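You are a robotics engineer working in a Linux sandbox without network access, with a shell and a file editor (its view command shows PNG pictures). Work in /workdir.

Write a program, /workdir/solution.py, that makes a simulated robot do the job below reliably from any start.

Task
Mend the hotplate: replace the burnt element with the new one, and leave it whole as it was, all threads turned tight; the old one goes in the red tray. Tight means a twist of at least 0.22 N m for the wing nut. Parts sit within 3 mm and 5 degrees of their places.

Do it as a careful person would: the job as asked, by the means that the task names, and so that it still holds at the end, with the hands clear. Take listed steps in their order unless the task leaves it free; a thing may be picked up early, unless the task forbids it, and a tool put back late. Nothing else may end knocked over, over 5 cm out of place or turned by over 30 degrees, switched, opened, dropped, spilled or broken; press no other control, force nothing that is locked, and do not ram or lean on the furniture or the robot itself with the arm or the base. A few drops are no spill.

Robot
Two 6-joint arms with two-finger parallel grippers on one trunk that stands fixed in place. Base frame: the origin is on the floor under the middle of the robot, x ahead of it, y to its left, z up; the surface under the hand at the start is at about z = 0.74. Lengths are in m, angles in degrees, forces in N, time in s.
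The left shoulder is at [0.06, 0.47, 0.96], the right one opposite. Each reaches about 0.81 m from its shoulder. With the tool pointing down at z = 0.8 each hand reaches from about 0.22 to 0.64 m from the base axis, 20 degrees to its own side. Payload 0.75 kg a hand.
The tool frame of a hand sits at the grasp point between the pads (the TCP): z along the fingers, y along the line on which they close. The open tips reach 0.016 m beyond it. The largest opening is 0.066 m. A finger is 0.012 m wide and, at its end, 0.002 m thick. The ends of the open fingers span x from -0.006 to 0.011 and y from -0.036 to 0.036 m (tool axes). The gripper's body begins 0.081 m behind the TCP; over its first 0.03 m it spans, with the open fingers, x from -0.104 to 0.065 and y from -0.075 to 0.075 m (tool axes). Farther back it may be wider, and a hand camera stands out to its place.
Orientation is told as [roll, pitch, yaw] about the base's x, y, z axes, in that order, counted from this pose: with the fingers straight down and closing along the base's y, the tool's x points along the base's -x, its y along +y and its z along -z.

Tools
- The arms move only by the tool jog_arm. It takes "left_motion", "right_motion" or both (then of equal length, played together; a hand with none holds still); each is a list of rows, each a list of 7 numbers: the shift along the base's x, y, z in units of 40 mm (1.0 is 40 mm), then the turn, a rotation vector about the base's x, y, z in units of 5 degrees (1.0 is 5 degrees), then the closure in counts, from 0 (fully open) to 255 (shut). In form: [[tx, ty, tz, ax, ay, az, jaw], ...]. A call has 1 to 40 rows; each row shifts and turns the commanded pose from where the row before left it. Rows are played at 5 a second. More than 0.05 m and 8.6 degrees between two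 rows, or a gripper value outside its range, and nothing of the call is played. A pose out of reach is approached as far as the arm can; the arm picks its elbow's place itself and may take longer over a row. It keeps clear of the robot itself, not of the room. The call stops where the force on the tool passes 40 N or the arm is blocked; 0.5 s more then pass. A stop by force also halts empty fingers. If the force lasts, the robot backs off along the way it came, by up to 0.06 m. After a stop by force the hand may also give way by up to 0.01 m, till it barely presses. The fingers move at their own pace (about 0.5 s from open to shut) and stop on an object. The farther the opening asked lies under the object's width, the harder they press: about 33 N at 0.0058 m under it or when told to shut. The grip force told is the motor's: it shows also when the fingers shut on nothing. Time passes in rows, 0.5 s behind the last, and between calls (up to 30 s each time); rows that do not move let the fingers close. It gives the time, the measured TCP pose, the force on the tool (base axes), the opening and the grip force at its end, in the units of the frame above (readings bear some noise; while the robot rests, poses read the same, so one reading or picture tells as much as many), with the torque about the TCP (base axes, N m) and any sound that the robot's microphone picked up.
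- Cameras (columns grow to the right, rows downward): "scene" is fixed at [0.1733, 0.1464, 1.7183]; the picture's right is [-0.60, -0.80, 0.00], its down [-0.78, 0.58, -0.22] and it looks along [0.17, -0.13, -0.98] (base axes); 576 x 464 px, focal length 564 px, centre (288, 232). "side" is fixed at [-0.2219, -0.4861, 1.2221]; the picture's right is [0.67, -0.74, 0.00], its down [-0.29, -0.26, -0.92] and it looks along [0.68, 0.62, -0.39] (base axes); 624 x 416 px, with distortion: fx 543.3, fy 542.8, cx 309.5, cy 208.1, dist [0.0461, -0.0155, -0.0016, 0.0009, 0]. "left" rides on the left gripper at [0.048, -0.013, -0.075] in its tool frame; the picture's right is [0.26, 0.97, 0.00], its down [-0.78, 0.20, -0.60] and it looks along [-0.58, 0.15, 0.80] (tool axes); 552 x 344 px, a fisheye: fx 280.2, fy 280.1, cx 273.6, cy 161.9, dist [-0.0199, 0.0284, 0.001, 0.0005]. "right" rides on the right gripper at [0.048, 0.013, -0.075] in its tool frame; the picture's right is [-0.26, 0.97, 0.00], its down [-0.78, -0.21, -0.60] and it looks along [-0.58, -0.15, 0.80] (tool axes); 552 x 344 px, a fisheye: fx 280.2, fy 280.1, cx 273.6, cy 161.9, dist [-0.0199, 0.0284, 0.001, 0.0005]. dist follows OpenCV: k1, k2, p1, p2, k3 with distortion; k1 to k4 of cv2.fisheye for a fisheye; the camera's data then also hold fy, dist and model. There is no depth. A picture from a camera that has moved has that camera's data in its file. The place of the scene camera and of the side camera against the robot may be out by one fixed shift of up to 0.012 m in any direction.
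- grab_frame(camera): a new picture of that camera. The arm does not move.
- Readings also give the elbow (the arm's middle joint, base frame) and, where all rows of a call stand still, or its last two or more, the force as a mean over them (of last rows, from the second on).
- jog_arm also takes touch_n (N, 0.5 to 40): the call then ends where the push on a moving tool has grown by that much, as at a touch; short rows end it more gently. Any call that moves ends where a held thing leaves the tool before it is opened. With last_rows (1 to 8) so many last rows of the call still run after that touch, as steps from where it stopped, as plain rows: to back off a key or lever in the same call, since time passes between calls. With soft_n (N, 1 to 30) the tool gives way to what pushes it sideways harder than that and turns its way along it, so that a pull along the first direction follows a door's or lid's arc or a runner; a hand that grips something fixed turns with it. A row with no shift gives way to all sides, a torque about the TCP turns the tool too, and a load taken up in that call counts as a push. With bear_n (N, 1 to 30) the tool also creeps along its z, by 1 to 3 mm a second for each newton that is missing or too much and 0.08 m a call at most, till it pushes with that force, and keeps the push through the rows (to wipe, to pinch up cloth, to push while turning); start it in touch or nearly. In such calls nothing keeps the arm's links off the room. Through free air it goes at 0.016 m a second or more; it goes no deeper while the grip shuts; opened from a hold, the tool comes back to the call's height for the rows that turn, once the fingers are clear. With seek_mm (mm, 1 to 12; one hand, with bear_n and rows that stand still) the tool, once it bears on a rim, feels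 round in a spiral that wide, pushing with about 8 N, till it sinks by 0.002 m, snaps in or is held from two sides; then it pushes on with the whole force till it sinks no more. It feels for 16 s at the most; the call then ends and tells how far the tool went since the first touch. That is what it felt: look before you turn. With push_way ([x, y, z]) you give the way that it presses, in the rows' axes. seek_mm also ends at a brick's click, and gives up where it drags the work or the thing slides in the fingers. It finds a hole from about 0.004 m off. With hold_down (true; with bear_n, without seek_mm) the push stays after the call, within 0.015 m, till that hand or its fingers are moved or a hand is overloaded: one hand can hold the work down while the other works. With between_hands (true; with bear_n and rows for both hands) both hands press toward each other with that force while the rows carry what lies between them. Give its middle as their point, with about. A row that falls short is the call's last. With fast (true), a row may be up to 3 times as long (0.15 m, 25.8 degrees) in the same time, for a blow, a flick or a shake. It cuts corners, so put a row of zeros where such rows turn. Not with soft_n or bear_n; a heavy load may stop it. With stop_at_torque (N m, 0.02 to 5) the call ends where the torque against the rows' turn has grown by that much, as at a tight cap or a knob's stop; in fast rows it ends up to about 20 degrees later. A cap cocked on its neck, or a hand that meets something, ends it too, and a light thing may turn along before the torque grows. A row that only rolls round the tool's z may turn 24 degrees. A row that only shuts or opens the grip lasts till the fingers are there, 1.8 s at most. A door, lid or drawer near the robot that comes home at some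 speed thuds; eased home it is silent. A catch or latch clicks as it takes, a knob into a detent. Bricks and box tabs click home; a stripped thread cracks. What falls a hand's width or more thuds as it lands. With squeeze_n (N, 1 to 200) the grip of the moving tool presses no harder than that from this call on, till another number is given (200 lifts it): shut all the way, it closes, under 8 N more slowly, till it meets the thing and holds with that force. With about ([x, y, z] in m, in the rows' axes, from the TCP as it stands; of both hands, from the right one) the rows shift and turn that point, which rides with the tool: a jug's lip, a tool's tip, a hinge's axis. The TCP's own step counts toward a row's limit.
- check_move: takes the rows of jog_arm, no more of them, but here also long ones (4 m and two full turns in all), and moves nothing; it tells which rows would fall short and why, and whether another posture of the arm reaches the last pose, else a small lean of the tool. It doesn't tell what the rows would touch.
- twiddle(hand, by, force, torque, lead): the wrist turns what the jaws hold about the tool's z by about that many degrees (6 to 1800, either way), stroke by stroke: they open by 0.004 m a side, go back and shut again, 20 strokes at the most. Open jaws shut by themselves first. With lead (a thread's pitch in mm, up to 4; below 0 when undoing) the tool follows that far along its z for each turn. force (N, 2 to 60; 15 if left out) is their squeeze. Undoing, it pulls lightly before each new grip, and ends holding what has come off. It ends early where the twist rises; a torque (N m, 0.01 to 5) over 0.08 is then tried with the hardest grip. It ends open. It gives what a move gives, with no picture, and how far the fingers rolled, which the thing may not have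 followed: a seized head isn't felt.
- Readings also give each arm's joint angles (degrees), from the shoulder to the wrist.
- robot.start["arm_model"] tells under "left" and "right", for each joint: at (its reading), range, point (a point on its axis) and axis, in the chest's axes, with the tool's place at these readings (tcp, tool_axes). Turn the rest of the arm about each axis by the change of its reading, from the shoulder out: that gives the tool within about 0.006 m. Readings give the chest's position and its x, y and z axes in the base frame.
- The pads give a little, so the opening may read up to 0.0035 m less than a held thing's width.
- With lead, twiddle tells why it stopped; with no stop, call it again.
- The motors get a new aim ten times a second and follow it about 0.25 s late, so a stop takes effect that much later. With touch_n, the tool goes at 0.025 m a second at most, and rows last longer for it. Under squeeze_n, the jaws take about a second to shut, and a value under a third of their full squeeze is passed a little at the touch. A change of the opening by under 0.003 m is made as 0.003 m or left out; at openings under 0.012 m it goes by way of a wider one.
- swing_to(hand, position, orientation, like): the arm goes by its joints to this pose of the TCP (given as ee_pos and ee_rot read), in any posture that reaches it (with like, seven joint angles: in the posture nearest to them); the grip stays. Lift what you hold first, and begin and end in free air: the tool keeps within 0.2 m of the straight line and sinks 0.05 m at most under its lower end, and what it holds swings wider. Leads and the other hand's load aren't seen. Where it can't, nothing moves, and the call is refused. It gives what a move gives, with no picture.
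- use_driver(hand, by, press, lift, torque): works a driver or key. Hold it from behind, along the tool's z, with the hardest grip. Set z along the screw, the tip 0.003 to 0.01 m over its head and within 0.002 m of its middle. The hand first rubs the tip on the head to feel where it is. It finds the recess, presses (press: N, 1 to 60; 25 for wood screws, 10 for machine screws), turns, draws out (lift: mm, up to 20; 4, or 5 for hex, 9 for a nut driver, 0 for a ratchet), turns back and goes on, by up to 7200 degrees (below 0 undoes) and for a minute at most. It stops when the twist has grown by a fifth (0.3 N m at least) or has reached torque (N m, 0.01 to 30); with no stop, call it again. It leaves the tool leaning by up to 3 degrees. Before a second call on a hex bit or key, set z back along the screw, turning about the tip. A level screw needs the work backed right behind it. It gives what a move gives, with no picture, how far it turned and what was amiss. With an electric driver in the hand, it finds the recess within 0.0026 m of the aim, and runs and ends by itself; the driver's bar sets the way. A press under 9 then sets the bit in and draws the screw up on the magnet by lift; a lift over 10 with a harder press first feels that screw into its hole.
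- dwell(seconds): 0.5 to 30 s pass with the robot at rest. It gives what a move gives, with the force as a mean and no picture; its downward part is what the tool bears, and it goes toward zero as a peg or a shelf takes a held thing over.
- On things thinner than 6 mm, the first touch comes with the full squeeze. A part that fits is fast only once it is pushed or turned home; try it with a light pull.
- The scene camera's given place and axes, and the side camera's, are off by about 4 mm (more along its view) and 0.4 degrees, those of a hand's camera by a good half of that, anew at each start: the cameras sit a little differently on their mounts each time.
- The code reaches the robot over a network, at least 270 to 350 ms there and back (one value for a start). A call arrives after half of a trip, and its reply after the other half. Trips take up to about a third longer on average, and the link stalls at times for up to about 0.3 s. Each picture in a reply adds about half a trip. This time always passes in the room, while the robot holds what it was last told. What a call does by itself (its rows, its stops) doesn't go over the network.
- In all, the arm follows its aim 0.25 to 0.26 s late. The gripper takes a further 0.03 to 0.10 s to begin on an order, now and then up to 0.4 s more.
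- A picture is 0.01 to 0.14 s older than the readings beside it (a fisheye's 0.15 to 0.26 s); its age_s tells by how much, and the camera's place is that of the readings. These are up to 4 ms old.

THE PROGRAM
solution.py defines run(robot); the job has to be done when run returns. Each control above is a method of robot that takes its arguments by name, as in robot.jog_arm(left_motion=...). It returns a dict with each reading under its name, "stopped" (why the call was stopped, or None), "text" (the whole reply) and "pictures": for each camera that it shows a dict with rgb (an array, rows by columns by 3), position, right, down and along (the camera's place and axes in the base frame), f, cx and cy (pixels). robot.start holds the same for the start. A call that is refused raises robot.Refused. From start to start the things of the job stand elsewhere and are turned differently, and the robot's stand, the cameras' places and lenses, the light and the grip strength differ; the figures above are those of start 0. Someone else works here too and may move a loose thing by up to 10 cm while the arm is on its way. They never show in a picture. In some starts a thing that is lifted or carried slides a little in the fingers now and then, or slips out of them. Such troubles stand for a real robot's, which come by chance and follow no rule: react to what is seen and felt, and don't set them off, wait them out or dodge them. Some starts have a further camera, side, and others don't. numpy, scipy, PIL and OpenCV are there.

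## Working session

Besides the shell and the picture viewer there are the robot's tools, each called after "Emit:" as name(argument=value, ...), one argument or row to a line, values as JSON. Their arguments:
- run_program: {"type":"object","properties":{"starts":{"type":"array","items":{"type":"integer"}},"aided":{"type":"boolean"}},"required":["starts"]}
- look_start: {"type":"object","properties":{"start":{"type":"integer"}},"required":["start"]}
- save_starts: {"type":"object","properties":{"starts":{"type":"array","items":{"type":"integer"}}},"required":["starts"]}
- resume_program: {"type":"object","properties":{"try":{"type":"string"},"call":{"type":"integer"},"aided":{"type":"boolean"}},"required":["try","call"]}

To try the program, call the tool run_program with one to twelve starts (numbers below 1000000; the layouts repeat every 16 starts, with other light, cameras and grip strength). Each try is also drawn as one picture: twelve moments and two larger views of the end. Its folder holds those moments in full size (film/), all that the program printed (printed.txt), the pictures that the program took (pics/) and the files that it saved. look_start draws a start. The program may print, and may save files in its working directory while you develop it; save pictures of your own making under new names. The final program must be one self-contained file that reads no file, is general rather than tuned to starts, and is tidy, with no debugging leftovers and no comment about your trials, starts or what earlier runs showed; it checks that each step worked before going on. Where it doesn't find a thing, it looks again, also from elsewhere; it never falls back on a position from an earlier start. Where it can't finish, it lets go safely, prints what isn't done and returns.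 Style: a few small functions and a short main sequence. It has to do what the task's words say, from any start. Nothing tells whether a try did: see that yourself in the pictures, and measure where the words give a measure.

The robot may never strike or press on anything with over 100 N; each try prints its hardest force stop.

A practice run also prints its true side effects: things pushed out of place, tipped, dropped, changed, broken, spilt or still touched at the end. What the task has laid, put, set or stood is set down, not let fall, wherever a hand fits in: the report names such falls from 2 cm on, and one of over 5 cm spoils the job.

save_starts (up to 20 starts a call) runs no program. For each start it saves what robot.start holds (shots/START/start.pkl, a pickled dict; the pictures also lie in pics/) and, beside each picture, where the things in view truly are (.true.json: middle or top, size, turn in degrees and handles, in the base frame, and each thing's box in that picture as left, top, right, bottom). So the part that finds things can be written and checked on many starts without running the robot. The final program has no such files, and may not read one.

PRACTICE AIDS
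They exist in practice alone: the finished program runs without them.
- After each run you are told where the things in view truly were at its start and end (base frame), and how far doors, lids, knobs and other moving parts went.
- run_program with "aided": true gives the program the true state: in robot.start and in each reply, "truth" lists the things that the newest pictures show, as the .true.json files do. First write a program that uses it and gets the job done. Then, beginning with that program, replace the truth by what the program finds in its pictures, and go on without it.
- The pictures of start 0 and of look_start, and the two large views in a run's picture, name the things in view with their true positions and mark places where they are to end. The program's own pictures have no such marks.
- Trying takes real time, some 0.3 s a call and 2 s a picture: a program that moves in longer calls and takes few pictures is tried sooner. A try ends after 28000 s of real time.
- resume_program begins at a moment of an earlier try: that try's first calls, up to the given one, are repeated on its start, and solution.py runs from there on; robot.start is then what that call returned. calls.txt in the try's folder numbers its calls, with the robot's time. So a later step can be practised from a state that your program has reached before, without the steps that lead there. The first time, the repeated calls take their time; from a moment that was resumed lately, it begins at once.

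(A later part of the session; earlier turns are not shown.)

```bash
cd /workdir && cat src/c_wsearch.py src/d_parts.py src/e_hand.py
```

```text
def hues(colours):
    """Colours as two hues and a brightness, counted from the board's."""
    logs = np.log(np.asarray(colours, np.float32) + 12) - np.log(np.array(PAINT['board'], np.float32) + 12)
    return np.stack([logs[..., 0] - logs[..., 1], logs[..., 2] - logs[..., 1], 0.3 * logs.mean(axis=-1)], axis=-1)


def likeness(colours, paint):
    """How much colours look like a paint rather than the board, from 0 to 1."""
    seen, wanted = hues(colours), hues(paint)
    along = seen @ wanted / (wanted @ wanted)
    aside = np.linalg.norm((seen - along[..., None] * wanted) * (1, 1, 0.4), axis=-1)
    return np.clip(2 * along - 0.3, 0, 1) * np.exp(-(aside / (0.06 + 0.25 * np.linalg.norm(wanted))) ** 2)


def stencils(shape, place, cell):
    """For each telling paint of a shape: its height, and a top view that is positive on it and negative around it."""
    count = int(np.abs(carry(place, shape.points)[:, :2]).max() * 1.2 / cell) + 6
    grid = np.stack(np.meshgrid(*[np.arange(-count, count + 1) * cell] * 2, [-20.0], indexing='ij'), -1)[:, :, 0]
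    depth, paints = first_hit([(shape, at(z=-20 - place[2, 3]) @ place)], unit(grid.reshape(-1, 3)))
    heights = (20 + place[2, 3] - depth * 20 / np.linalg.norm(grid, axis=-1).ravel()).reshape(grid.shape[:2])
    for paint in np.unique(paints[paints.any(axis=1)], axis=0):
        mask = np.float32((paints == paint).all(axis=1).reshape(heights.shape))
        if np.linalg.norm(hues(paint)) > 0.1 and mask.sum() > 12:
            around = cv2.dilate(mask, np.ones((7, 7))) - cv2.dilate(mask, np.ones((3, 3)))
            weight = mask.sum() ** 0.3
            yield paint, np.median(heights[mask > 0]), weight * (mask / mask.sum() - 0.8 * around / around.sum())


def search(view, camera, shape, lying, period, count=4, cell=2.5 * MM):
    """Likely places of a shape in a picture, best first; lying is its pose when it lies at the base frame's axis."""
    ground = np.stack(np.meshgrid(np.arange(0.08, 0.72, cell), np.arange(-0.6, 0.75, cell), [0.0], indexing='ij'),
                      axis=-1)[:, :, 0]
    yaws = np.arange(0, period, 8)
    scores = np.zeros((len(yaws), *ground.shape[:2]), np.float32)
    for paint, height, stencil in stencils(shape, lying, cell):
        pixels = view.project(carry(camera, ground + (0, 0, height)))
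        layer = np.float32(likeness(view.sample(pixels), paint) * view.inside(pixels))
        for score, yaw in zip(scores, yaws):
            turn = cv2.getRotationMatrix2D((len(stencil) // 2,) * 2, yaw, 1)
            score += cv2.filter2D(layer, -1, cv2.warpAffine(stencil, turn, stencil.shape))
    for _ in range(count):
        k, i, j = np.unravel_index(scores.argmax(), scores.shape)
        yield at(*ground[i, j], yaws[k]) @ lying
        scores[np.abs(wrap(yaws - yaws[k], period)) < 30, max(i - 8, 0):i + 9, max(j - 8, 0):j + 9] = -1


# ---------------------------------------------------------------- the parts
# The hotplate's frame stands on the board under the cover's middle, with the socket toward -x.
# Cover, elements and board are drawn where they belong in that frame; nuts and tray have theirs at their feet.

TABLE_TOP, BOARD_TOP = 0.740, 0.752
STUD_Y = (68 * MM, -68 * MM)
COVER_TOP, THREAD_TOP, PITCH = 43 * MM, 50.7 * MM, 1.25 * MM
TRAY_ON_BOARD = at(-20 * MM, -367 * MM)


def arc(radius, end, count):
    return [(radius * np.cos(a), radius * np.sin(a)) for a in np.radians(np.linspace(-end, end, count))]


def element_shape(plug_paint, tube_paint):
    leg = [(-92, 9.1), (-54, 9.1), (-51, 10)]
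    path = [(x, -y) for x, y in leg] + arc(46.4, 159.5, 25) + leg[::-1]
    return Shape([(plug_paint, box((-113.2, -91.8), (-18.7, 18.7), (30, 52.3)))]
                 + [('mirror', lathe([(2, 18), (2, 30)], -102.5, y, sides=6)) for y in (-9, 9)]
                 + [(tube_paint, piece) for piece in tube([(x, y, 34) for x, y in path], 3.85)], 1.5)


def tray_shape():
    def posts(radius, z):
        return [(np.sign(np.cos(corner)) * 100 + radius * np.cos(corner + a),
                 np.sign(np.sin(corner)) * 57.5 + radius * np.sin(corner + a), z)
                for corner in np.radians([45, 135, 225, 315]) for a in np.radians([-45, 0, 45])]

    wall = np.stack([posts(7, 0), posts(10, 27), posts(10, 30), posts(7, 30), posts(4, 4)], axis=1)
    return Shape([('red', posts(7, 0) + posts(7, 4))]
                 + [('red', np.vstack(pair)) for pair in zip(wall, np.roll(wall, 1, axis=0))])


BASE = Shape([('teal', box((-128, 88), (-77.3, 77.3), (0, 8)) + box((-113.3, 73.3), (-92, 92), (0, 8))),
              ('label', box((-116.3, -96), (29, 81.2), (8, 8.3))),
              ('white', box((-115, -90), (-21.6, 21.6), (8, 30))),
              ('mirror', lathe([(80, 8), (80, 29)], sides=48))]
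             + [('mirror', piece) for piece in tube([(x, y, 34) for x, y in arc(76.5, 165, 17)], 4)]
             + [('steel', lathe([(4, 38), (4, 59), (2.5, 62)], y=y / MM, sides=16)) for y in STUD_Y])
COVER = Shape([('steel', lathe([(79.8, 38), (79.8, 42.6)], sides=72)),
               ('mirror', lathe([(6.5, 43), (6.5, 54)], sides=12)),
               ('knob', lathe([(13.9, 54), (13.9, 69.2), (10.8, 72.5)]))]
              + [('hole', lathe([(4.8, 42.6), (4.8, 42.7)], y=y / MM, sides=32)) for y in STUD_Y])
WING = [(7, 0.5), (18.4, 10.3), (18.8, 20.7), (12.3, 21), (7, 12.3)]
NUT = Shape([('brass', lathe([(7.9, 0), (7.9, 9.8)]))]
            + [('brass', [(x, side * y, z) for y, z in WING for x in (-1.6, 1.6)]) for side in (-1, 1)], 1.0)
NEW, BURNT, TRAY = element_shape('white', 'copper'), element_shape('scorched', 'soot'), tray_shape()
BOARD = Shape([('board', box((-215, 135), (-440, 440), (-12, 0))), ('wood', box((-58, -50), (-242, -198), (0, 16)))]
              + [('wood', box((-25, 85), (y - 4, y + 4), (0, 16))) for y in (-190, -250)])
LEAFLET_ROOM = Shape([('mirror', box((140 + 14 * k, 400), (-440, 440), (0, 40 * (k + 1)))) for k in range(7)], 50)
FINGER = Shape([('finger', box((-1.5, 8.4), (0, 1.75), (16,)) + box((-21.9, 20.2), (5.5, 26), (-42,)))])
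KNUCKLE = Shape([('mirror', box((-26, 25), (3, 31), (-70, -37)))])
GRIPPER_BODY = Shape([('mirror', box((-35, 35), (-75, 75), (-170, -81))),
                      ('mirror', box((-115, -35), (-28, 28), (-140, -88))),
                      ('mirror', box((35, 66), (-30, 30), (-100, -62)))], 10)

Grip = namedtuple('Grip', 'tool width bother')
PAD = at(z=-9 * MM)  # the tool frame, seen from the middle of the pads
LEANS = (0, 4, -4, 8, -8, 13, -13, 19, -19, 26, -26, 34, -34)


def grips(x, z, width, yaws):
    """Ways to hold a thing with the pads at (x, 0, z) of its frame; yaws tells how much bother each yaw is."""
    return [Grip(at(x * MM, 0, z * MM, yaw) @ pose(turn=(0, lean, 0)) @ DOWN @ PAD, width * MM,
                 bother + (lean / 10) ** 2) for yaw, bother in yaws.items() for lean in LEANS]


ELEMENT_GRIPS = grips(-102.5, 41, 37.4, {0: 0, 180: 3}) + grips(-102.5, 47, 21.4, {90: 4, -90: 4})
COVER_GRIPS = grips(0, 60, 27.4, {0: 0, 180: 0, 30: 2, -30: 2, 150: 2, -150: 2})
NUT_GRIPS = grips(0, 13, 37.0, {0: 0, 180: 0}) + grips(0, 11.5, 15.0, {90: 14, -90: 14})
# A toppled nut is taken by its wing tips with a corner of the fingers on the ground, leaning toward its top.
SIDE_GRIPS = [Grip(pose(turn=(0, lean, 0)) @ at(yaw=yaw) @ DOWN @ at(-corner * MM, 0, -16 * MM), 36 * MM, 6)
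              for yaw, corner, leans in ((0, -1.5, (3, 25, 31, 37)), (180, 8.4, (3, 35, 42, 48))) for lean in leans]
ON_ITS_SIDE = [pose(turn=(0, tilt, 0)) @ at(yaw=roll) for tilt, roll in ((90, 18), (90, -18), (115, 0))]


class Thing:
    """Something on the bench. It rides with what it is on, a hand or another thing.

    period is the turn after which it looks the same; depth is how far it rises from its seat till it is free,
    and effort the most force that this or the way back may take. stances are the ways it can lie on the board.
    """

    def __init__(self, name, shape, period=360, ways=(), depth=0.0, effort=8):
        self.name, self.shape, self.period, self.grips = name, shape, period, ways
        self.depth, self.effort = depth, effort
        self.on = self.local = self.seat = None
        self.stances = [raised(Relief([]).rested(shape, stance), BOARD_TOP - TABLE_TOP)
                        for stance in [at()] + ON_ITS_SIDE * (shape is NUT)]
        self.lying = self.stances[0]

    @property
    def place(self):
        """Its pose in the base frame, or None while that is unknown."""
        if self.on:
            return None if self.on.place is None else self.on.place @ self.local
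        return self.local

    @property
    def toppled(self):
        return self.on is None and tilt_of(self.place) > 50

    @property
    def handle(self):
        """The frame of its grips: its own, or a level one on the ground under the wings of a toppled nut."""
        if not self.toppled:
            return self.place
        ground, axis = carry(self.place, self.shape.points)[:, 2].min(), self.place[:3, 2]
        return at(*carry(self.place, (0, 0, 14 * MM))[:2], ground, np.degrees(np.arctan2(axis[1], axis[0])))

    def set(self, place, on):
        self.on, self.local = on, inv(on.place) @ place if on else place


class Relief:
    """A grid on the table: top is the height of some things, widened by a margin; room the bare board all round."""
    CELL, CORNER, SIZE = 2 * MM, np.array([0.0, -0.9]), (450, 900)

    def __init__(self, things, margin=0.0):
        self.top = np.full(self.SIZE, TABLE_TOP, np.float32)
        pieces = [carry(thing.place, corners) for thing in things for corners in thing.shape.pieces]
        for corners in sorted(pieces, key=lambda corners: corners[:, 2].max()):
            cv2.fillConvexPoly(self.top, cv2.convexHull(self.cells(corners)[:, ::-1].copy()), corners[:, 2].max())
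        disc = cv2.getStructuringElement(cv2.MORPH_ELLIPSE, (2 * round(margin / self.CELL) + 1,) * 2)
        self.room = self.CELL * cv2.distanceTransform(np.uint8(np.abs(self.top - BOARD_TOP) < MM), cv2.DIST_L2, 3)
        self.top = cv2.dilate(self.top, disc)

    def cells(self, points):
        cells = np.rint((points[..., :2] - self.CORNER) / self.CELL)
        return np.clip(cells, 0, np.array(self.SIZE) - 1).astype(np.int32)

    def read(self, layer, points):
        cells = self.cells(points)
        return layer[cells[..., 0], cells[..., 1]]

    def dip(self, points):
        """How deep the deepest of these points lies in the things."""
        return (self.read(self.top, points) - points[..., 2]).max(axis=-1)

    def rested(self, shape, place):
        """Where a shape comes to rest if it is lowered from above this place."""
        points = carry(place, np.vstack([shape.points[::5], *shape.pieces]))
        middle = carry(place, shape.middle)
        levers = np.column_stack([np.ones(len(points)), points[:, 1] - middle[1], middle[0] - points[:, 0]])
        rise, *tilt = linprog([1, 0, 0], -levers, points[:, 2] - self.read(self.top, points),
                              bounds=[(None, None), (-0.35, 0.35), (-0.35, 0.35)]).x
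        return pose(middle + (0, 0, rise), np.degrees([*tilt, 0])) @ pose(-middle) @ place

    def drawn_up(self, shape, place, eye):
        """The highest pose at which a shape touches the things and looks from eye as it would at place."""
        way = eye - carry(place, shape.middle)
        lifted = np.array([at(*way * height / way[2]) @ place for height in np.arange(0.05, -MM, -2.5 * MM)])
        return lifted[np.argmax(self.dip(carry_each(lifted, shape.sketch)) > -2 * MM)]


# ---------------------------------------------------------------- one arm

JOINTS = [0, 1, 3, 4, 5, 6]
STIFFNESS = np.radians([160, 250, 500, 90, 110, 10])  # N m for each degree that a joint lags
ROW = np.array([0.04] * 3 + [5] * 3)
FULL_WIDTH = 0.066
REACH = 0.588  # of the wrist from the shoulder, short of a straight elbow
BODY_FRONT = 0.145  # ahead of the shoulders; no nearer does the robot let a tool come down to the bench


class Trouble(Exception):
    """A step did not work out."""


class Arm:
    """The geometry of one arm."""

    def __init__(self, start, side):
        model = start['arm_model'][side]
        chest = pose(start['chest position'])
        chest[:3, :3] = np.transpose(start['chest axes'])
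        self.zero, self.limits = np.array(model['at'])[JOINTS], np.array(model['range'])[JOINTS]
        self.axes = unit(np.array(model['axis'])[JOINTS] @ chest[:3, :3].T)
        self.points = carry(chest, np.array(model['point'])[JOINTS])
        self.rest = told_pose(start, side)
        self.shoulder, self.wrist_in_tool = self.points[1], np.append(carry(inv(self.rest), self.points[4]), 1)
        self.roll_sign = np.sign(self.axes[5] @ self.rest[:3, 2])

    def chain(self, joints):
        """Tool pose at these joint angles, and how it shifts and turns for each degree of each joint."""
        link, axes, points = np.eye(4), [], []
        for axis, point, angle in zip(self.axes, self.points, joints - self.zero):
            axes.append(link[:3, :3] @ axis)
            points.append(carry(link, point))
            link = link @ pose(point, axis * angle) @ pose(-point)
        tool = link @ self.rest
        return tool, np.vstack([np.radians(np.cross(axes, tool[:3, 3] - points)).T, np.transpose(axes)])

    def wrist(self, tool):
        """Where the wrist is, seen from the shoulder."""
        return (tool @ self.wrist_in_tool)[..., :3] - self.shoulder

    def bearing(self, tool):
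        wrist = self.wrist(tool)
        return np.degrees(np.arctan2(wrist[..., 1], wrist[..., 0]))

    def solve(self, tool):
        """Joint angles for a tool pose, with the elbow up and the wrist not flipped."""
        waist = self.zero[0] + wrap(self.bearing(tool) - self.bearing(self.rest)) * self.axes[0, 2]
        joints = np.array([waist, 25, 85, 0, 70, 0])
        joints[5] = turn_of(inv(self.chain(joints)[0]) @ tool)[2] * self.roll_sign
        for _ in range(20):
            now, slope = self.chain(joints)
            miss = gap(tool, now)
            if np.abs(miss / ROW).max() < 2e-4:
                joints[5] = wrap(joints[5])
                return joints
            step = np.linalg.lstsq(slope, miss, rcond=None)[0]
            joints += step * min(1, 35 / np.abs(step).max())
        raise Trouble('a pose is out of reach')

    def manages(self, tool):
        """Whether a tool pose leaves every joint some room, with the wrist well bent."""
        try:
            joints = self.solve(tool)
        except Trouble:
            return False
        return joints[4] > 18 and (np.abs(joints - self.limits.mean(axis=1)) < np.ptp(self.limits, axis=1) / 2 - 10).all()

    def slope(self, tool):
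        return self.chain(self.solve(tool))[1]

    def lag(self, tool, way):
        """How far each joint comes to rest behind its command when it moves this way (-1, 0 or 1)."""
        reach = np.linalg.norm((tool[:3, 3] - self.shoulder)[:2])
        return np.array([0, -3.1 * reach, -0.2, 0, 0, 0]) + way * np.array([0.08, 2.1 * reach, 0.3, 0.12, 0.2, 0.15])

    def line(self, start, goal, pace):
        """Poses along a straight line; the wrist rolls the way that its range allows."""
        spin = (self.solve(goal)[5] - self.solve(start)[5]) * self.roll_sign
        spin += wrap(turn_of(inv(start) @ goal)[2] - spin)
        twist = gap(goal @ at(yaw=-spin), start)
        count = np.ceil(max(np.linalg.norm(twist[:3]) / pace, (np.linalg.norm(twist[3:]) + abs(spin)) / 8.4, 1))
        return [nudged(start, twist * t) @ at(yaw=spin * t) for t in np.arange(1, count + 1) / count]

    def facing(self, point, offset):
        """A tool pose, offset from a point, that is turned away from the shoulder and leans only as reach needs."""
        bearing = np.degrees(np.arctan2(*(point - self.shoulder)[1::-1]))
        for lean in range(45):
            tool = at(*point, bearing) @ pose(turn=(0, -lean, 0)) @ DOWN @ offset
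            if np.linalg.norm(self.wrist(tool)) < REACH - 3 * MM:
                return tool
        raise Trouble('a place is out of reach')

    def at_height(self, tool, height):
        """A tool pose raised to a height, and drawn in as far as reach needs."""
        tool = raised(tool, max(0, height - tool[2, 3]))
        wrist = self.wrist(tool)
        excess = max(0, np.linalg.norm(wrist[:2]) - np.sqrt(REACH ** 2 - wrist[2] ** 2))
        return at(*-excess * unit(wrist[:2])) @ tool

    def strain(self, tools):
        """How awkward each of some tool poses on the bench is for the arm; infinite where it can't work."""
        stretch = np.linalg.norm(self.wrist(tools) + (0, 0, 0.025), axis=-1)
        roll, tilt = wrap(yaw_of(tools @ DOWN) - self.bearing(tools)), tilt_of(tools @ DOWN)
        room = tools[:, 0, 3] - self.shoulder[0] - BODY_FRONT - 0.052 * np.abs(tools[:, 0, 1])
        strain = (np.maximum(stretch - 0.555, 0) / 0.02) ** 2 + (roll / 110) ** 2 + (tilt / 14) ** 2
        strain += (np.maximum(0.03 - room, 0) / 0.01) ** 2
        works = (stretch < REACH) & (stretch > 0.26) & (np.abs(roll) < 150) & (tilt < 54) & (room > 0)
        return np.where(works, strain, np.inf)


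def told_pose(reply, side):
    turn = Rotation.from_euler('xyz', reply[f'{side}_ee_rot'], degrees=True).as_rotvec(degrees=True)
    return pose(reply[f'{side}_ee_pos'], turn) @ DOWN


def finger_poses(width):
    return [np.diag([1, side, 1, 1]) @ at(y=width / 2) for side in (1, -1)]


def gripper_points(width):
    """Points on the gripper, in the tool frame."""
    finger = np.vstack([FINGER.sketch[:24], KNUCKLE.sketch[:12]])
    return np.vstack([GRIPPER_BODY.sketch] + [carry(side, finger) for side in finger_poses(width)])


class Hand:
    """An arm with its gripper and camera. Poses given to it are true ones; it corrects its own readings."""

    def __init__(self, robot, side):
        self.robot, self.side, self.reply, self.arm = robot, side, robot.start, Arm(robot.start, side)
        self.place = self.reading = self.command = self.arm.rest
        self.offsets = np.zeros(9)
        self.doubt = np.diag([1.5, 1, 1, 4, 1.5, 1.5, 0.008, 0.008, 0.008]) ** 2
        self.bias, self.jaw = np.zeros(6), 0
        self.mount = self.told_mount = inv(View(robot.start['pictures'][side]).told) @ self.reading
        self.home = at(0.27, 0.96 * self.arm.shoulder[1], BOARD_TOP + 0.19) @ DOWN
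        self.load = self.hold = None
        self.drags = [0.1]  # the twists read while the wrist rolled freely
        self.in_step = self.calibrated = self.located = False

    def __getitem__(self, name):
        return np.array(self.reply[f'{self.side}_{name}'], float)

    def call(self, tool, **arguments):
        try:
            self.reply = getattr(self.robot, tool)(**arguments)
        except self.robot.Refused as refusal:
            self.in_step = False
            raise Trouble(f'{tool} was refused: {refusal}') from refusal
        self.take_reading(told_pose(self.reply, self.side))

    def error_slope(self, tool):
        """How the true pose differs from the reading: by an offset in each joint, and by a shift."""
        return np.hstack([self.arm.slope(tool), np.eye(6)[:, :3]])

    def take_reading(self, reading):
        self.reading, self.place = reading, nudged(reading, self.error_slope(reading) @ self.offsets)

    def reading_for(self, goal):
        """What the pose will read when the tool is truly at goal."""
        reading = goal
        for _ in range(2):
            reading = nudged(goal, -self.error_slope(reading) @ self.offsets)
        return reading

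    def aim(self, reading, way):
        """The command under which the arm, coming this way, gets to a reading."""
        return nudged(reading, self.arm.slope(reading) @ (self.arm.lag(reading, way) + self.bias))

    def get_in_step(self):
        """Gives the arm a known command again, after a stop; it needs free air."""
        if not self.in_step:
            self.bias = np.zeros(6)
            command = self.aim(self.reading, 0)
            position = command[:3, 3].round(4)
            angles = Rotation.from_matrix((command @ DOWN)[:3, :3]).as_euler('xyz', degrees=True)
            self.call('swing_to', hand=self.side, position=position.tolist(), orientation=angles.tolist(),
                      like=self['joint angles'].tolist())
            self.command, self.in_step = pose(position, turn_of(command)), True

    def play(self, steps, rest=2, **options):
        """Plays rows, each a commanded pose or an opening of the fingers; returns why it was stopped, if it was."""
        rows, commands = [], [self.command]
        for step in [*steps, *[None] * rest]:
            if np.ndim(step) == 0 and step is not None:
                self.jaw = round(255 * (1 - min(step, FULL_WIDTH) / FULL_WIDTH))
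            commands.append(pose(step[:3, 3].round(4), turn_of(step)) if np.ndim(step) else commands[-1])
            rows.append([*(gap(commands[-1], commands[-2]) / ROW).round(6).tolist(), self.jaw])
        for first in range(0, len(rows), 40):
            self.call('jog_arm', **{f'{self.side}_motion': rows[first:first + 40]}, **options)
            self.command = commands[min(first + 40, len(rows))]
            stopped = self.reply['stopped'] or 'out of reach' in self.reply['text'] and 'it fell short'
            if stopped:
                self.command, self.in_step = self.reading, False
            if self.load and self['grip_width'] < self.hold.width - 6 * MM:
                lost = self.load
                self.let_go(None)
                raise Trouble(f'the {lost.name} slipped out of the fingers')
            if stopped:
                return stopped
        return None

    def slide(self):
        """How far the load has slid or turned in the fingers since they shut, in mm or degrees."""
        moved = inv(self.hold.tool) @ inv(self.load.local)
        return max(np.linalg.norm(moved[:3, 3]) / MM, np.linalg.norm(turn_of(moved)) / 2)

    def let_go(self, onto):
        self.load.set(self.load.place, onto)
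        self.load = None

    def go(self, *goals, pace=0.03):
        """Moves along straight lines through true poses."""
        readings = [self.reading] + [self.reading_for(goal) for goal in goals]
        ways = np.clip(np.diff([self.arm.solve(reading) for reading in readings], axis=0) / 0.3, -1, 1)
        commands = [self.command] + [self.aim(*pair) for pair in zip(readings[1:], ways)]
        stopped = self.play([row for ends in zip(commands, commands[1:]) for row in self.arm.line(*ends, pace)])
        if stopped:
            raise Trouble(f'the {self.side} hand was held up: {stopped}')

    def turns_for(self, miss, wrist):
        """The turns of the joints that make up for a miss; without the wrist, for its shift alone."""
        slope = self.arm.slope(self.reading)
        if wrist:
            return np.linalg.solve(slope, miss)
        return np.append(np.linalg.solve(slope[:3, :3], miss[:3]), np.zeros(3))

    def turn_joints(self, turns, way, push=0.0):
        """Turns the joints a little, and adds what it takes to push upward with so many newtons."""
        slope = self.arm.slope(self.reading)
        command = self.aim(nudged(self.reading, slope @ turns), way)
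        command = nudged(command, slope @ (np.degrees(slope[2] * push) / STIFFNESS))
        return self.play(self.arm.line(self.command, command, 8 * MM))

    def settle(self, goal, within=0.5 * MM, tries=15):
        """Brings the tool to a nearby goal. The wrist sticks and slips, so the last bit is left to the big joints."""
        for attempt in range(tries):
            miss, slack = gap(goal, self.place), within * (1 + attempt / 7)
            aligned = np.linalg.norm(miss[3:]) < min(1300 * slack, 2)
            if aligned and np.linalg.norm(miss[:3] * (1, 1, 0.4)) < slack:
                return
            turns, before = self.turns_for(miss, not aligned), self.arm.solve(self.reading)
            if aligned and abs(miss[2]) < slack and abs(turns[1]) < 0.15:
                turns[:3] = np.insert(np.linalg.solve(self.arm.slope(self.reading)[:2, [0, 2]], miss[:2]), 1, 0)
            way = np.sign(turns) * (np.abs(turns) > 0.025)
            if self.turn_joints(turns, way):
                break
            short = turns - wrap(self.arm.solve(self.reading) - before)
            self.bias = np.clip(self.bias + 0.7 * np.abs(way) * np.clip(short, -0.4, 0.4), -1, 1)
        if not near(goal, self.place, 4 * MM, 3):
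            self.in_step = False
            raise Trouble(f'the {self.side} hand does not get to its place')

    def force(self, goal, limit, wrist=True, step=3 * MM):
        """Pushes or pulls the tool straight up or down to goal, ever harder up to limit; returns what is left."""
        effort, left = 0.0, (goal - self.place)[2, 3]
        sign = np.sign(left)
        most = limit + (13 if sign > 0 else 4)  # the joints' friction reads as force, too
        while left * sign > 0.5 * MM and effort < 1.5 * limit + 6 and -sign * self['contact_force'][2] < most:
            turns = self.turns_for(gap(raised(goal, sign * step - left), self.place), wrist)
            stopped = self.turn_joints(turns, np.clip(turns / 0.1, -1, 1), sign * effort)
            gone, left = sign * (left - (goal - self.place)[2, 3]), (goal - self.place)[2, 3]
            effort = max(0.0, effort + 5 * (1 - gone / (0.6 * step)))
            if stopped:
                break
        return left * sign

    def ease(self):
        """Stops pressing, and stays where it is."""
        self.play(self.arm.line(self.command, self.aim(self.reading, 0), 8 * MM))

    def rolls(self, angle, pace=22, rise=0.0):
        """Rows that roll the wrist alone, counterclockwise from above for a positive angle."""
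        count = max(1, np.ceil(abs(angle) / pace))
        return [raised(self.command, rise * t) @ at(yaw=-angle * t) for t in np.arange(1, count + 1) / count]

    def grip(self, width):
        self.play([width], rest=4)
        return float(self['grip_width'])

    def fingers(self, shapes=(FINGER, KNUCKLE)):
        """The fingers, in the camera's frame."""
        return [(shape, self.mount @ side) for shape in shapes for side in finger_poses(float(self['grip_width']))]

    @property
    def camera(self):
        """From the base frame to the camera's."""
        return self.mount @ inv(self.place)

    def picture(self):
        view = View(self.robot.grab_frame(camera=self.side)['pictures'][self.side])
        self.take_reading(view.told @ self.told_mount)
        return view

    def calibrate(self, view):
        """Finds how the camera sits on its mount from the fingers in its picture."""
        found = Fit(view, self.fingers([FINGER]), self.fingers([KNUCKLE]), self.told_mount,
                    [2 * MM, 2 * MM, 3 * MM, 0.2, 0.2, 0.2], (20, 12, 6, 3, 2, 2))
        if found.share > 0.85:
            self.mount, self.calibrated = found.motion @ self.mount, True

    def locate(self, view, landmarks, others, shifts=((0, 0),)):
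        """Corrects the readings by things whose places are known; shifts say how far off these may seem to be."""
        camera, pivot = self.camera, pose(self.place[:3, 3])
        root = np.linalg.cholesky(self.doubt + np.diag([0.1] * 3 + [0.2] * 3 + [0.3 * MM] * 3) ** 2)
        spread = -self.error_slope(self.reading) @ root
        lever = landmarks[0].place[:3, 3] - pivot[:3, 3]
        seeming = (spread[:3] + np.radians(np.cross(spread[3:].T, lever)).T)[:2]
        found = best_fit(Fit(view, seen_by(camera, landmarks), self.fingers() + seen_by(camera, others),
                             camera @ pivot, spread, reaches, np.linalg.pinv(seeming) @ shift)
                         for shift in shifts for reaches in (NARROW, WIDE))
        if found.share > 0.55 and found.count > 60:
            self.offsets = self.offsets + root @ found.amount
            self.doubt = root @ inv(np.eye(9) * 0.9 + found.sureness * 0.1) @ root.T
            self.take_reading(self.reading)
            self.arm.shoulder, self.located = self.arm.points[1] + self.offsets[6:], True
        return found
```

```bash
cd /workdir && cat src/f_bench.py src/g_move.py src/h_job.py
```

```text
# ---------------------------------------------------------------- what is where

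IN_HAND = [3 * MM, 0.6 * MM, 3 * MM, 2, 7, 3]  # how far off things may be: along and about their own axes
ON_SEAT = [0.8 * MM, 0.8 * MM, 2 * MM, 1, 1, 10]
STANDING = [8 * MM, 8 * MM, 4 * MM, 0.3, 0.3, 6]
LYING = [8 * MM, 8 * MM, 4 * MM, 5, 5, 8]
SLIDES = [pose((x * MM, 0, z * MM), (0, turn, 0)) for x, z, turn in
          ((0, 0, 0), (0, 0, 12), (0, 0, -12), (0, 6, 0), (5, 0, 0), (-5, 0, 0), (0, 13, 0), (0, 0, 25), (0, 0, -25))]
ASTRAY = sorted(((x * 15 * MM, y * 15 * MM) for x in range(-2, 3) for y in range(-2, 3)), key=np.linalg.norm)


class Bench:
    """The things and the hands, and the ways of seeing where the things are."""

    def __init__(self, robot):
        self.robot, self.hands = robot, (Hand(robot, 'left'), Hand(robot, 'right'))
        self.cameras = [name for name in ('scene', 'side') if name in robot.start['pictures']]
        self.base, self.tray, self.board = Thing('hotplate', BASE), Thing('tray', TRAY, 180), Thing('board', BOARD)
        self.cover = Thing('cover', COVER, 180, COVER_GRIPS, 24 * MM)
        self.burnt = Thing('burnt element', BURNT, 360, ELEMENT_GRIPS, 12.5 * MM, 30)
        self.new = Thing('new element', NEW, 360, ELEMENT_GRIPS, 12.5 * MM, 28)
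        self.nuts = [Thing(f'{side} wing nut', NUT, 180, NUT_GRIPS, 11.5 * MM) for side in ('left', 'right')]
        self.parts = [self.burnt, self.new, self.cover, *self.nuts]
        for part, seat in zip(self.parts, [at()] * 3 + [at(0, y, COVER_TOP) for y in STUD_Y]):
            part.seat = seat
            if part is not self.new:
                part.on, part.local = self.base, seat
        self.dice = np.random.default_rng(0)
        self.leaflet = Thing('leaflet', LEAFLET_ROOM)
        self.leaflet.on, self.leaflet.local = self.board, at()

    def things(self, *but):
        """The things whose places are known."""
        return [thing for thing in (self.board, self.base, self.tray, *self.parts)
                if thing not in but and thing.place is not None]

    def relief(self, margin, *but):
        return Relief([self.leaflet] * (self.board.place is not None) + self.things(*but), margin)

    def holder(self, thing):
        return thing.on if thing.on in self.hands else None

    def lies_free(self, thing):
        """Whether a thing lies on the bare board, clear of all else."""
        relief = self.relief(0, thing)
        return thing.on is None and relief.read(relief.room, carry(thing.place, thing.shape.sketch)).min() > 3 * MM

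    def in_tray(self, thing):
        points = carry(inv(self.tray.place) @ thing.place, thing.shape.sketch)
        return thing.on is None and (np.abs(points) < (0.108, 0.066, 0.06)).all()

    def expected(self, thing):
        """Poses to try for a thing where it should be, each with how far off it may be."""
        if thing is self.board:
            return [(place, STANDING) for place in (self.base.place, self.tray.place @ inv(TRAY_ON_BOARD))]
        if thing.on is self.base:
            turns = (0, 30, -30, 60, -60, 90) if thing in self.nuts else (0,)
            return [(thing.place @ at(yaw=turn), ON_SEAT) for turn in turns]
        if thing.place is None or not thing.grips:
            return [(thing.place, STANDING)] * (thing.place is not None)
        return [(Relief(self.things(thing)).rested(thing.shape, thing.place), LYING), (thing.place, LYING)]

    def spotted(self, thing, view, camera):
        """Poses to try for a thing anywhere in a picture, each with how far off it may be."""
        ground = Relief(self.things(thing))
        twins = [part for part in self.things(thing) if thing.grips and part.grips is thing.grips]
        for stance in thing.stances * (thing is not self.board):
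            for place in search(view, camera, thing.shape, stance, thing.period if stance is thing.lying else 360):
                if thing.place is not None and abs(wrap(yaw_of(place) - yaw_of(thing.place))) > thing.period / 2:
                    place = place @ at(yaw=180)
                if not thing.grips:
                    yield place, STANDING
                    continue
                higher = ground.drawn_up(thing.shape, place, inv(camera)[:3, 3])
                for guess in [place] + [higher] * (not near(higher, place, 12 * MM, 1)):
                    taken = any(np.linalg.norm(gap(guess, twin.place)[:2]) < 15 * MM for twin in twins)
                    if not taken and (inv(self.board.place) @ guess)[0, 3] < 0.16:
                        yield ground.rested(thing.shape, guess), LYING

    def find(self, thing, view, camera, blockers=()):
        """Looks for a thing that no hand holds; returns whether it was found."""
        def fits(guesses):
            return (Fit(view, [(thing.shape, camera @ place)], others, camera @ place, spread, reaches)
                    for place, spread in guesses for reaches in (NARROW, WIDE))

        others = [*blockers, *seen_by(camera, [other for other in self.things(thing) if other.on is not thing])]
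        found = best_fit(fits(self.expected(thing)))
        if not found or found.share < 0.7:
            found = best_fit(fits(self.spotted(thing, view, camera)), 0.9, found)
        if not found or found.merit < 0.42 and thing is not self.board:
            return False
        self.record(thing, inv(camera) @ found.motion @ found.pivot)
        return True

    def record(self, thing, place):
        """Notes a thing's place; a part that is on its seat rides with the hotplate."""
        if not thing.grips:
            return thing.set(at(*place[:2, 3], BOARD_TOP, yaw_of(place)), None)
        off = inv(self.base.place @ thing.seat) @ place
        over_seat, height = np.linalg.norm(off[:2, 3]) < 4 * MM and tilt_of(off) < 30, off[2, 3]
        if thing in self.nuts and over_seat and -6 * MM < height < 15 * MM:
            if thing.on is self.base:  # the turns made tell a nut's height better than one picture does
                turned = wrap(yaw_of(off) - yaw_of(thing.local), 180)
                counted = thing.local[2, 3] - COVER_TOP + PITCH * turned / 360
                height += (counted - height) * (0.75 if abs(counted - height) < 3 * MM else 0.3)
            thing.on, thing.local = self.base, thing.seat @ at(z=height, yaw=yaw_of(off))
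        else:
            seated = over_seat and height < thing.depth and abs(yaw_of(off)) < 6
            thing.set(place, self.base if seated and thing not in self.nuts else None)

    def find_in_hand(self, hand, view):
        """Sees how the load lies in the fingers."""
        load, pads = hand.load, hand.place @ inv(PAD)
        others = hand.fingers() + seen_by(hand.camera, self.things(load))
        found = best_fit(Fit(view, seen_by(hand.camera @ pads @ slide @ inv(pads), [load]), others,
                             hand.camera @ pads @ slide, IN_HAND, reaches)
                         for slide in SLIDES for reaches in (NARROW, WIDE))
        if found.merit > 0.42:
            load.set(inv(hand.camera) @ found.motion @ found.pivot @ inv(pads) @ load.place, hand)

    def landmark(self, point):
        return min(self.base, self.tray, key=lambda thing: np.linalg.norm(thing.place[:3, 3] - point))

    def orient(self, hand, view):
        """Sees in a hand's picture where that hand is; returns the landmark if that is not where it should be."""
        mark = self.landmark(hand.place[:3, 3])
        marks = [mark] + [self.cover] * (self.cover.on is mark)
        if not hand.calibrated and not hand.load:
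            hand.calibrate(view)
        if not hand.located:
            hand.locate(view, marks, self.things(*marks), ASTRAY)
        if hand.located and hand.load is not self.cover and np.linalg.norm(gap(mark.place, hand.place)[:2]) < 0.24:
            found = hand.locate(view, marks, self.things(*marks))
            return mark if found.count > 150 and found.share < 0.4 else None
        return None

    def look(self, hand, thing=None, onto=None):
        """Takes a picture from a hand, to see where the hand is and then where the thing is."""
        view = hand.picture()
        astray = self.orient(hand, view)
        if not hand.located or astray and astray is onto:
            raise Trouble(f'the {hand.side} camera does not see the {self.landmark(hand.place[:3, 3]).name}')
        if thing and thing is hand.load:
            self.find_in_hand(hand, view)
        elif thing and not self.find(thing, view, hand.camera, hand.fingers()):
            raise Trouble(f'the {hand.side} camera does not see the {thing.name}')

    def sights(self):
        """Pictures of the bench: from the fixed cameras with the arms out of the way, and then from the hands."""
        self.park(*self.hands)
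        for name in self.cameras:
            view = View(self.robot.grab_frame(camera=name)['pictures'][name])
            yield view, inv(view.told), []
        for hand in self.hands:
            for x, share in [] if hand.load else [(0.38, 0.4), (0.38, 0.8), (0.36, 0.0)]:
                point = np.array([x, share * hand.arm.shoulder[1], BOARD_TOP + 0.05])
                self.travel(hand, hand.arm.facing(point, self.vantage()))
                view = hand.picture()
                if self.base.place is not None and self.tray.place is not None:
                    self.orient(hand, view)
                yield view, hand.camera, hand.fingers()

    def survey(self, wanted, closely=False):
        """Finds the things on the bench anew, and looks on till it has the wanted one and all that is unknown.

        With closely, a wanted thing that lies about counts as found only when a hand's camera has seen it.
        """
        missing = [self.base, self.tray, self.board]
        missing += [part for part in self.parts if part.on is None or part is wanted and not self.holder(part)]
        needed = [thing for thing in missing if thing in (self.base, wanted) or thing.place is None]
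        for hand in self.hands:
            hand.located = hand.located and bool(hand.load)
        for view, camera, fingers in self.sights():
            for thing in list(missing):
                ready = thing in (self.base, self.tray) or self.base not in missing and self.tray.place is not None
                too_far = closely and thing is wanted and thing.on is None and not fingers
                if ready and not too_far and self.find(thing, view, camera, fingers):
                    missing.remove(thing)
            needed = [thing for thing in needed if thing in missing]
            if not needed:
                return
        raise Trouble('no camera sees the ' + ' or the '.join(thing.name for thing in needed))

    def vantage(self):
        """The tool frame, seen from a point that its camera is to see well; no two are quite the same."""
        return at(50 * MM, 0, -140 * MM) @ at(*self.dice.uniform(-12 * MM, 12 * MM, 2))

    def travel(self, hand, goal):
        """Takes a hand, with its load, up, over everything on the way, and down to goal."""
        if goal is not hand.home:
            self.park(*(other for other in self.hands if other is not hand))
        points = gripper_points(float(hand['grip_width']))
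        if hand.load:
            points = np.vstack([points, carry(hand.load.local, hand.load.shape.sketch)])
        path = np.array([hand.place] + hand.arm.line(hand.place, goal, 0.01))
        height = np.max(path[:, 2, 3] + self.relief(12 * MM, hand.load).dip(carry_each(path, points)))
        height += (26 if hand.load else 16) * MM
        rise = hand.arm.at_height(hand.place, height)
        if not hand.in_step and rise[2, 3] > hand.place[2, 3]:
            hand.go(rise, pace=0.015)
        hand.get_in_step()
        if height > goal[2, 3]:
            hand.go(rise, hand.arm.at_height(goal, height))
            hand.go(goal, pace=0.012)
        else:
            hand.go(rise, goal)

    def park(self, *hands):
        for hand in hands:
            if not near(hand.place, hand.home, 0.05, 20):
                self.travel(hand, hand.home)

    def inspect(self, hand, thing):
        """Has a hand see a thing from above; first the hand finds out where it is itself, if it hasn't yet."""
        if not hand.load:
            hand.grip(FULL_WIDTH)
        middle = carry(thing.place, thing.shape.sketch).mean(axis=0)
        if not hand.located:
            mark = raised(self.landmark(middle).place, 0.06)[:3, 3]
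            self.travel(hand, hand.arm.facing(mark, at(30 * MM) @ self.vantage()))
            self.look(hand)
        self.travel(hand, hand.arm.facing(middle, self.vantage()))
        self.look(hand, thing)


# ---------------------------------------------------------------- moving things

SPARE = 18 * MM  # how much wider than a thing the fingers open
FEELS = [(0, 0, 0), (0, 0, 0), (1.5, 1.5, 0), (-1.5, -1.5, 0), (1.5, -1.5, 0), (-1.5, 1.5, 0), (0, 0, 2), (0, 0, -2)]
Leg = namedtuple('Leg', 'hand grip place last cost')


def free_spots(bench, thing, stance, period):
    """The poses in which a thing would lie on the bare board in a stance, and how unhandy each of them is."""
    relief = bench.relief(0, thing)
    spots = np.array([bench.board.place @ at(x, y, -BOARD_TOP, yaw) @ stance
                      for x in np.arange(-0.19, 0.12, 0.02) for y in np.arange(-0.41, 0.42, 0.02)
                      for yaw in range(0, period, 15)])
    room = relief.read(relief.room, carry_each(spots, thing.shape.sketch)).min(axis=1)
    way = np.linalg.norm(carry_each(spots, thing.shape.middle[None])[:, 0] - thing.place[:3, 3], axis=1)
    return spots[room > 10 * MM], ((np.maximum(35 * MM - room, 0) / (15 * MM)) ** 2 + 4 * way)[room > 10 * MM]


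def strains(options, places, relief, seated):
    """How awkward each hand and grip is with the thing at each place; infinite if out of reach or blocked."""
    table = []
    for hand, grip in options:
        tools = places @ grip.tool
        strain = hand.arm.strain(tools) + grip.bother * (4 if seated else 0.5)
        within = np.isfinite(strain)
        dip = relief.dip(carry_each(tools[within], gripper_points(grip.width + SPARE)))
        strain[within] += np.where(dip < 4 * MM, (np.maximum(dip + 2 * MM, 0) / (1.5 * MM)) ** 2, np.inf)
        table.append(strain)
    return np.array(table)


def best_leg(bench, thing, places, dislike, seating, stance):
    """The first leg of the best way for a thing to one of the places: straight there, or lying in a stance between."""
    relief, holder = bench.relief(3 * MM, thing), bench.holder(thing)
    handle = inv(thing.place) @ thing.handle
    options = [(hand, grip) for hand in bench.hands for grip in (SIDE_GRIPS if thing.toppled else thing.grips)]
    sunk = max(0, BOARD_TOP - carry(thing.place, thing.shape.points)[:, 2].min())
    start = strains(options, raised(thing.handle, sunk)[None], relief, thing.on is bench.base)
    for row, (hand, grip) in zip(start, options):
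        if holder or np.isfinite(row[0]) and not hand.arm.manages(thing.handle @ grip.tool):
            row[0] = np.inf
    if holder:
        loose = (max(holder.slide() - 6, 0) / 3) ** 2
        options.append((holder, Grip(inv(thing.local), holder.hold.width, holder.hold.bother + loose)))
        start = np.append(start, [[0]], axis=0)
    end = strains(options, places @ handle, relief, seating) + dislike
    costs, last = start + end, True
    if stance is not None and costs.min(initial=np.inf) > 6:
        spots, unhandy = free_spots(bench, thing, stance, 360 if thing.toppled else thing.period)
        between = strains(options, spots @ handle, relief, False) + unhandy / 2
        relayed = start + between + (between + end.min(axis=1, keepdims=True, initial=np.inf)).min(axis=0) + 2
        if relayed.min(initial=np.inf) < costs.min(initial=np.inf):
            costs, last, places = relayed, False, spots
    for option, place in zip(*np.unravel_index(np.argsort(costs, axis=None)[:500], costs.shape)):
        hand, grip = options[option]
        if np.isfinite(costs[option, place]) and hand.arm.manages(places[place] @ handle @ grip.tool):
            return Leg(hand, grip, places[place], last, costs[option, place])
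    return None


def righting_leg(bench, nut):
    """A leg that stands a toppled nut up, or nearly so: let go on the rim of its foot, it drops upright."""
    spots, unhandy = (values[::7] for values in free_spots(bench, nut, nut.lying, 360))
    leans = np.array([0, 12, -12, 21, -21, 30, -30])
    places = np.vstack([spots @ pose((0, 0, 8 * MM * np.sin(np.radians(abs(lean)))), (0, lean, 0)) for lean in leans])
    stance = raised(inv(nut.handle) @ nut.place, BOARD_TOP) if nut.toppled else None
    leg = best_leg(bench, nut, places, ((leans[:, None] / 9) ** 2 + unhandy).ravel(), False, stance)
    return leg and leg._replace(last=False)


def plan(bench, thing, goals, onto=None, dislike=0.0):
    """The next leg of a thing's way to one of the goals, or None if there is no way."""
    places, stance = (onto.place @ goals, thing.lying) if onto else (goals, None)
    leg = None if thing.toppled else best_leg(bench, thing, places, dislike, onto is bench.base, stance)
    return righting_leg(bench, thing) if thing in bench.nuts and not leg else leg


def take(bench, hand, thing, grip):
    """Grips a thing and lifts it clear; returns whether it lay, and then hangs in the fingers, as planned."""
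    planned = thing.handle
    hand.grip(grip.width + SPARE)
    bench.travel(hand, thing.handle @ grip.tool @ at(z=-40 * MM))
    bench.look(hand, thing)
    if not near(thing.handle, planned, 15 * MM, 12):
        return False
    hand.go(thing.handle @ grip.tool @ at(z=-7 * MM), pace=0.008)
    bench.look(hand, thing)
    if not near(thing.handle @ grip.tool, hand.place, 16 * MM, 12):
        raise Trouble(f'the {thing.name} has moved')
    hand.settle(raised(thing.handle @ grip.tool, 2.5 * MM * thing.toppled), 0.7 * MM)
    if thing.toppled:
        hand.force(raised(hand.place, -8 * MM), 4, wrist=False, step=2 * MM)
        hand.ease()
    if abs(hand.grip(0) - grip.width) > 3 * MM:
        raise Trouble(f'the fingers missed the {thing.name}')
    was_on = thing.on
    thing.set(thing.place, hand)
    hand.load, hand.hold = thing, grip._replace(tool=inv(thing.local))
    if was_on is bench.base and hand.force(raised(hand.place, thing.depth), thing.effort) > 3 * MM:
        hand.ease()
        hand.let_go(was_on)
        raise Trouble(f'the {thing.name} does not come off')
    hand.go(hand.arm.at_height(hand.place, hand.place[2, 3] + 15 * MM), pace=0.006)
    bench.look(hand, thing)
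    return hand.slide() < 5


def press_on(bench, hand, place):
    """Feels the load onto its pins or studs and presses it down till it is at place."""
    thing = hand.load
    for x, y, yaw in FEELS:
        goal = at(x * MM, y * MM) @ place @ inv(thing.local) @ at(yaw=yaw)
        hand.settle(raised(goal, thing.depth + 2.5 * MM))
        entered = hand.force(raised(goal, thing.depth - 4 * MM), 9, wrist=False, step=2 * MM) < 1.5 * MM
        if entered:
            goal[:2, 3] = hand.place[:2, 3]
            hand.force(raised(goal, -3 * MM), thing.effort)
        hand.ease()
        bench.look(hand, thing)
        if entered and thing.place[2, 3] < place[2, 3] + 3 * MM:
            return
        hand.go(raised(place, thing.depth + 7 * MM) @ inv(thing.local), pace=0.006)
        bench.look(hand, thing, bench.base)
    raise Trouble(f'the {thing.name} does not go onto its seat')


def put(bench, hand, place, onto):
    """Sets the load down at a place, or presses it onto its seat there; returns False if it slid on the way."""
    thing, seat, slide = hand.load, onto is bench.base, hand.slide()

    def tool(height=0.0):
        return raised(place, height) @ inv(thing.local)

    bench.travel(hand, hand.arm.at_height(tool(), tool(seat * thing.depth + 24 * MM)[2, 3]))
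    bench.look(hand, thing, onto)
    if hand.slide() > slide + 5:
        return False
    hand.go(tool(seat * thing.depth + 7 * MM), pace=0.006)
    bench.look(hand, thing)
    if seat:
        press_on(bench, hand, place)
    else:
        hand.settle(tool(5 * MM), 1.5 * MM)
        hand.force(tool(-5 * MM), 5)
        hand.ease()
    hand.let_go(None)
    bench.record(thing, place)
    hand.grip(hand.hold.width + SPARE)
    hand.go(hand.arm.at_height(hand.place, hand.place[2, 3] + 35 * MM), pace=0.008)
    bench.look(hand, thing)
    return True


def move(bench, thing, goals, onto=None, dislike=0.0):
    """Brings a thing to one of the goals, which are poses on another thing or in the base frame."""
    def next_leg():
        leg = plan(bench, thing, goals, onto, dislike)
        if not leg:
            raise Trouble(f'no hand can bring the {thing.name} to its place')
        return leg

    for _ in range(9):
        leg = next_leg()
        if not bench.holder(thing):
            if not near(leg.hand.place, thing.handle @ leg.grip.tool, 0.05, 180):
                bench.inspect(leg.hand, thing)
                leg = next_leg()
            if not take(bench, leg.hand, thing, leg.grip):
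                continue
        if put(bench, leg.hand, leg.place, onto if leg.last else None) and leg.last:
            return
    raise Trouble(f'the {thing.name} does not get to its place')


def set_aside(bench, thing):
    """Lays a thing well within the board, but away from its middle, where the hands pass things to each other."""
    spots, unhandy = free_spots(bench, thing, thing.lying, thing.period)
    x, y, _ = carry_each(spots, thing.shape.middle[None])[:, 0].T
    off_centre = np.maximum(np.abs(x - bench.board.place[0, 3] + 0.035) - 0.04, 0)
    move(bench, thing, spots, dislike=2 * unhandy + 30 * off_centre + 60 * np.maximum(0, 0.26 - np.abs(y)))


# ---------------------------------------------------------------- turning nuts

HUB_WIDTH, WINGS_CLEAR = 14.5 * MM, 52 * MM
TIGHT = 0.45  # N m over the wrist's own friction


def around(hand, nut, roll=0.0):
    """The tool pose with the finger tips beside a nut's hub."""
    return hand.arm.facing(carry(nut.place, (0, 0, 11.5 * MM)), PAD) @ at(yaw=-roll)


def reach_for(bench, nut):
    """Brings the nearer hand down around a nut on its stud."""
    hand = min(bench.hands, key=lambda hand: np.linalg.norm(hand.arm.shoulder - nut.place[:3, 3]))
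    if not near(hand.place, around(hand, nut), 0.06, 90):
        bench.inspect(hand, nut)
    hand.grip(WINGS_CLEAR)
    bench.travel(hand, around(hand, nut) @ at(z=-35 * MM))
    bench.look(hand, nut)
    hand.go(around(hand, nut), pace=0.008)
    return hand


def half_turn(bench, hand, nut, sense, pace=22, **options):
    """Grips a nut's hub across its wings and turns it up (1) or down (-1); returns whether that was stopped."""
    bench.look(hand, nut)
    if nut.on is not bench.base:
        raise Trouble(f'the {nut.name} is not on its stud')
    across = yaw_of(nut.place) + 90 - yaw_of(around(hand, nut) @ DOWN)
    start = wrap(across + 45 * sense, 180) - 45 * sense
    angle = 90 * sense - start
    hand.play(hand.rolls(start), rest=0)
    hand.settle(around(hand, nut, start), 0.8 * MM)
    if abs(hand.grip(0) - HUB_WIDTH) > 4 * MM:
        raise Trouble(f'the fingers missed the {nut.name}')
    rise = PITCH * angle / 360
    starting = sense < 0 and nut.local[2, 3] > THREAD_TOP - 1.5 * PITCH
    if hand.play(hand.rolls(angle, pace, rise - 3 * MM * starting), **options):
        return True
    hand.drags.append(abs(hand['moment'][2]))
    nut.local = nut.local @ at(z=min(rise, THREAD_TOP - nut.local[2, 3]), yaw=angle)
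    hand.play([WINGS_CLEAR, None, *hand.rolls(-90 * sense)])
    return False


def unscrew(bench, nut):
    """Turns a nut up to the end of its thread, and half a turn more."""
    hand, off_thread = reach_for(bench, nut), False
    for _ in range(22):
        loose = nut.local[2, 3] > COVER_TOP + 2 * MM
        if half_turn(bench, hand, nut, 1, **({'stop_at_torque': 0.25} if loose else {})):
            hand.grip(WINGS_CLEAR)
            if nut.local[2, 3] < THREAD_TOP - PITCH:
                raise Trouble(f'the {nut.name} does not turn')
            return
        if off_thread:
            return
        off_thread = nut.local[2, 3] > THREAD_TOP - 0.1 * MM


def tighten(hand):
    """Turns on in small steps till the twist is there; returns whether it got there."""
    for _ in range(20):
        if hand.play(hand.rolls(-3)):
            break
        if hand['moment'][2] > TIGHT + max(0.1, np.median(hand.drags)):
            return True
    return False


def screw_down(bench, nut):
    hand = reach_for(bench, nut)
    for _ in range(24):
        if half_turn(bench, hand, nut, -1, 22 if nut.local[2, 3] > COVER_TOP + 2.2 * MM else 8, stop_at_torque=0.2):
            break
    tight = hand['grip_width'] < WINGS_CLEAR / 2 and tighten(hand)
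    nut.local = nut.local @ at(yaw=yaw_of(hand.place @ DOWN) + 90 - yaw_of(nut.place))
    hand.grip(WINGS_CLEAR)
    hand.go(around(hand, nut) @ at(z=-25 * MM), pace=0.008)
    bench.look(hand, nut)
    if not tight or nut.on is not bench.base or nut.local[2, 3] > COVER_TOP + 2 * MM:
        raise Trouble(f'the {nut.name} is not tight on the cover')


# ---------------------------------------------------------------- the job

def take_off(bench, part):
    if part in bench.nuts and part.on is bench.base:
        unscrew(bench, part)
    if not bench.lies_free(part):
        set_aside(bench, part)


def in_the_tray(element):
    return np.array([at(0, 0, 4 * MM - BOARD_TOP, yaw) @ at(31 * MM) @ element.lying for yaw in (0, 180)])


def take_out(bench, element):
    """Straight to the tray if the way is easy; else aside, till the other element has made room."""
    leg = plan(bench, element, in_the_tray(element), bench.tray)
    (discard if leg and leg.cost < 13 else take_off)(bench, element)


def discard(bench, element):
    if not bench.in_tray(element):
        move(bench, element, in_the_tray(element), bench.tray)
    if not bench.in_tray(element):
        raise Trouble(f'the {element.name} does not lie in the tray')


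def put_in(bench, part):
    move(bench, part, part.seat[None], bench.base)
    if part.on is not bench.base or not near(part.local, part.seat, 2.5 * MM, 3):
        raise Trouble(f'the {part.name} does not sit right')


def screw_on(bench, nut):
    if nut.on is not bench.base:
        start = raised(nut.seat, THREAD_TOP - COVER_TOP)
        move(bench, nut, np.array([start @ at(yaw=yaw) for yaw in range(0, 180, 15)]), bench.base)
    screw_down(bench, nut)


def back_off(bench):
    """Opens the hands that hold nothing and lifts them off the work."""
    for hand in bench.hands:
        if not near(hand.place, hand.home, 0.05, 20):
            if not hand.load:
                hand.grip(max(WINGS_CLEAR, float(hand['grip_width'])))
            hand.go(hand.arm.at_height(hand.place, hand.place[2, 3] + 30 * MM), pace=0.008)


def attempt(bench, step, thing, tries=8):
    """Does a step; after trouble it takes a fresh look at the bench and tries again."""
    for number in range(tries):
        try:
            if number or bench.new.place is None:
                back_off(bench)
                bench.survey(thing, closely=number % 3 == 2)
            step(bench, thing)
            return True
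        except Trouble as trouble:
            print(f'Trouble: {trouble}.')
    return False


def finish(bench):
    """Sets down whatever is still held and takes the hands clear."""
    for hand in bench.hands:
        if hand.load:
            attempt(bench, set_aside, hand.load, 2)
    for _ in range(3):
        try:
            back_off(bench)
            return bench.park(*bench.hands)
        except Trouble as trouble:
            print(f'Trouble: {trouble}.')


def job(bench):
    return [*((take_off, part) for part in (*bench.nuts, bench.cover)),
            (take_out, bench.burnt), (put_in, bench.new), (discard, bench.burnt), (put_in, bench.cover),
            *((screw_on, nut) for nut in bench.nuts)]


def run(robot):
    bench = Bench(robot)
    steps = job(bench)
    while steps and attempt(bench, *steps[0]):
        steps.pop(0)
    finish(bench)
    for step, thing in steps:
        print(f'Not done: {step.__name__.replace("_", " ")} the {thing.name}.')
```

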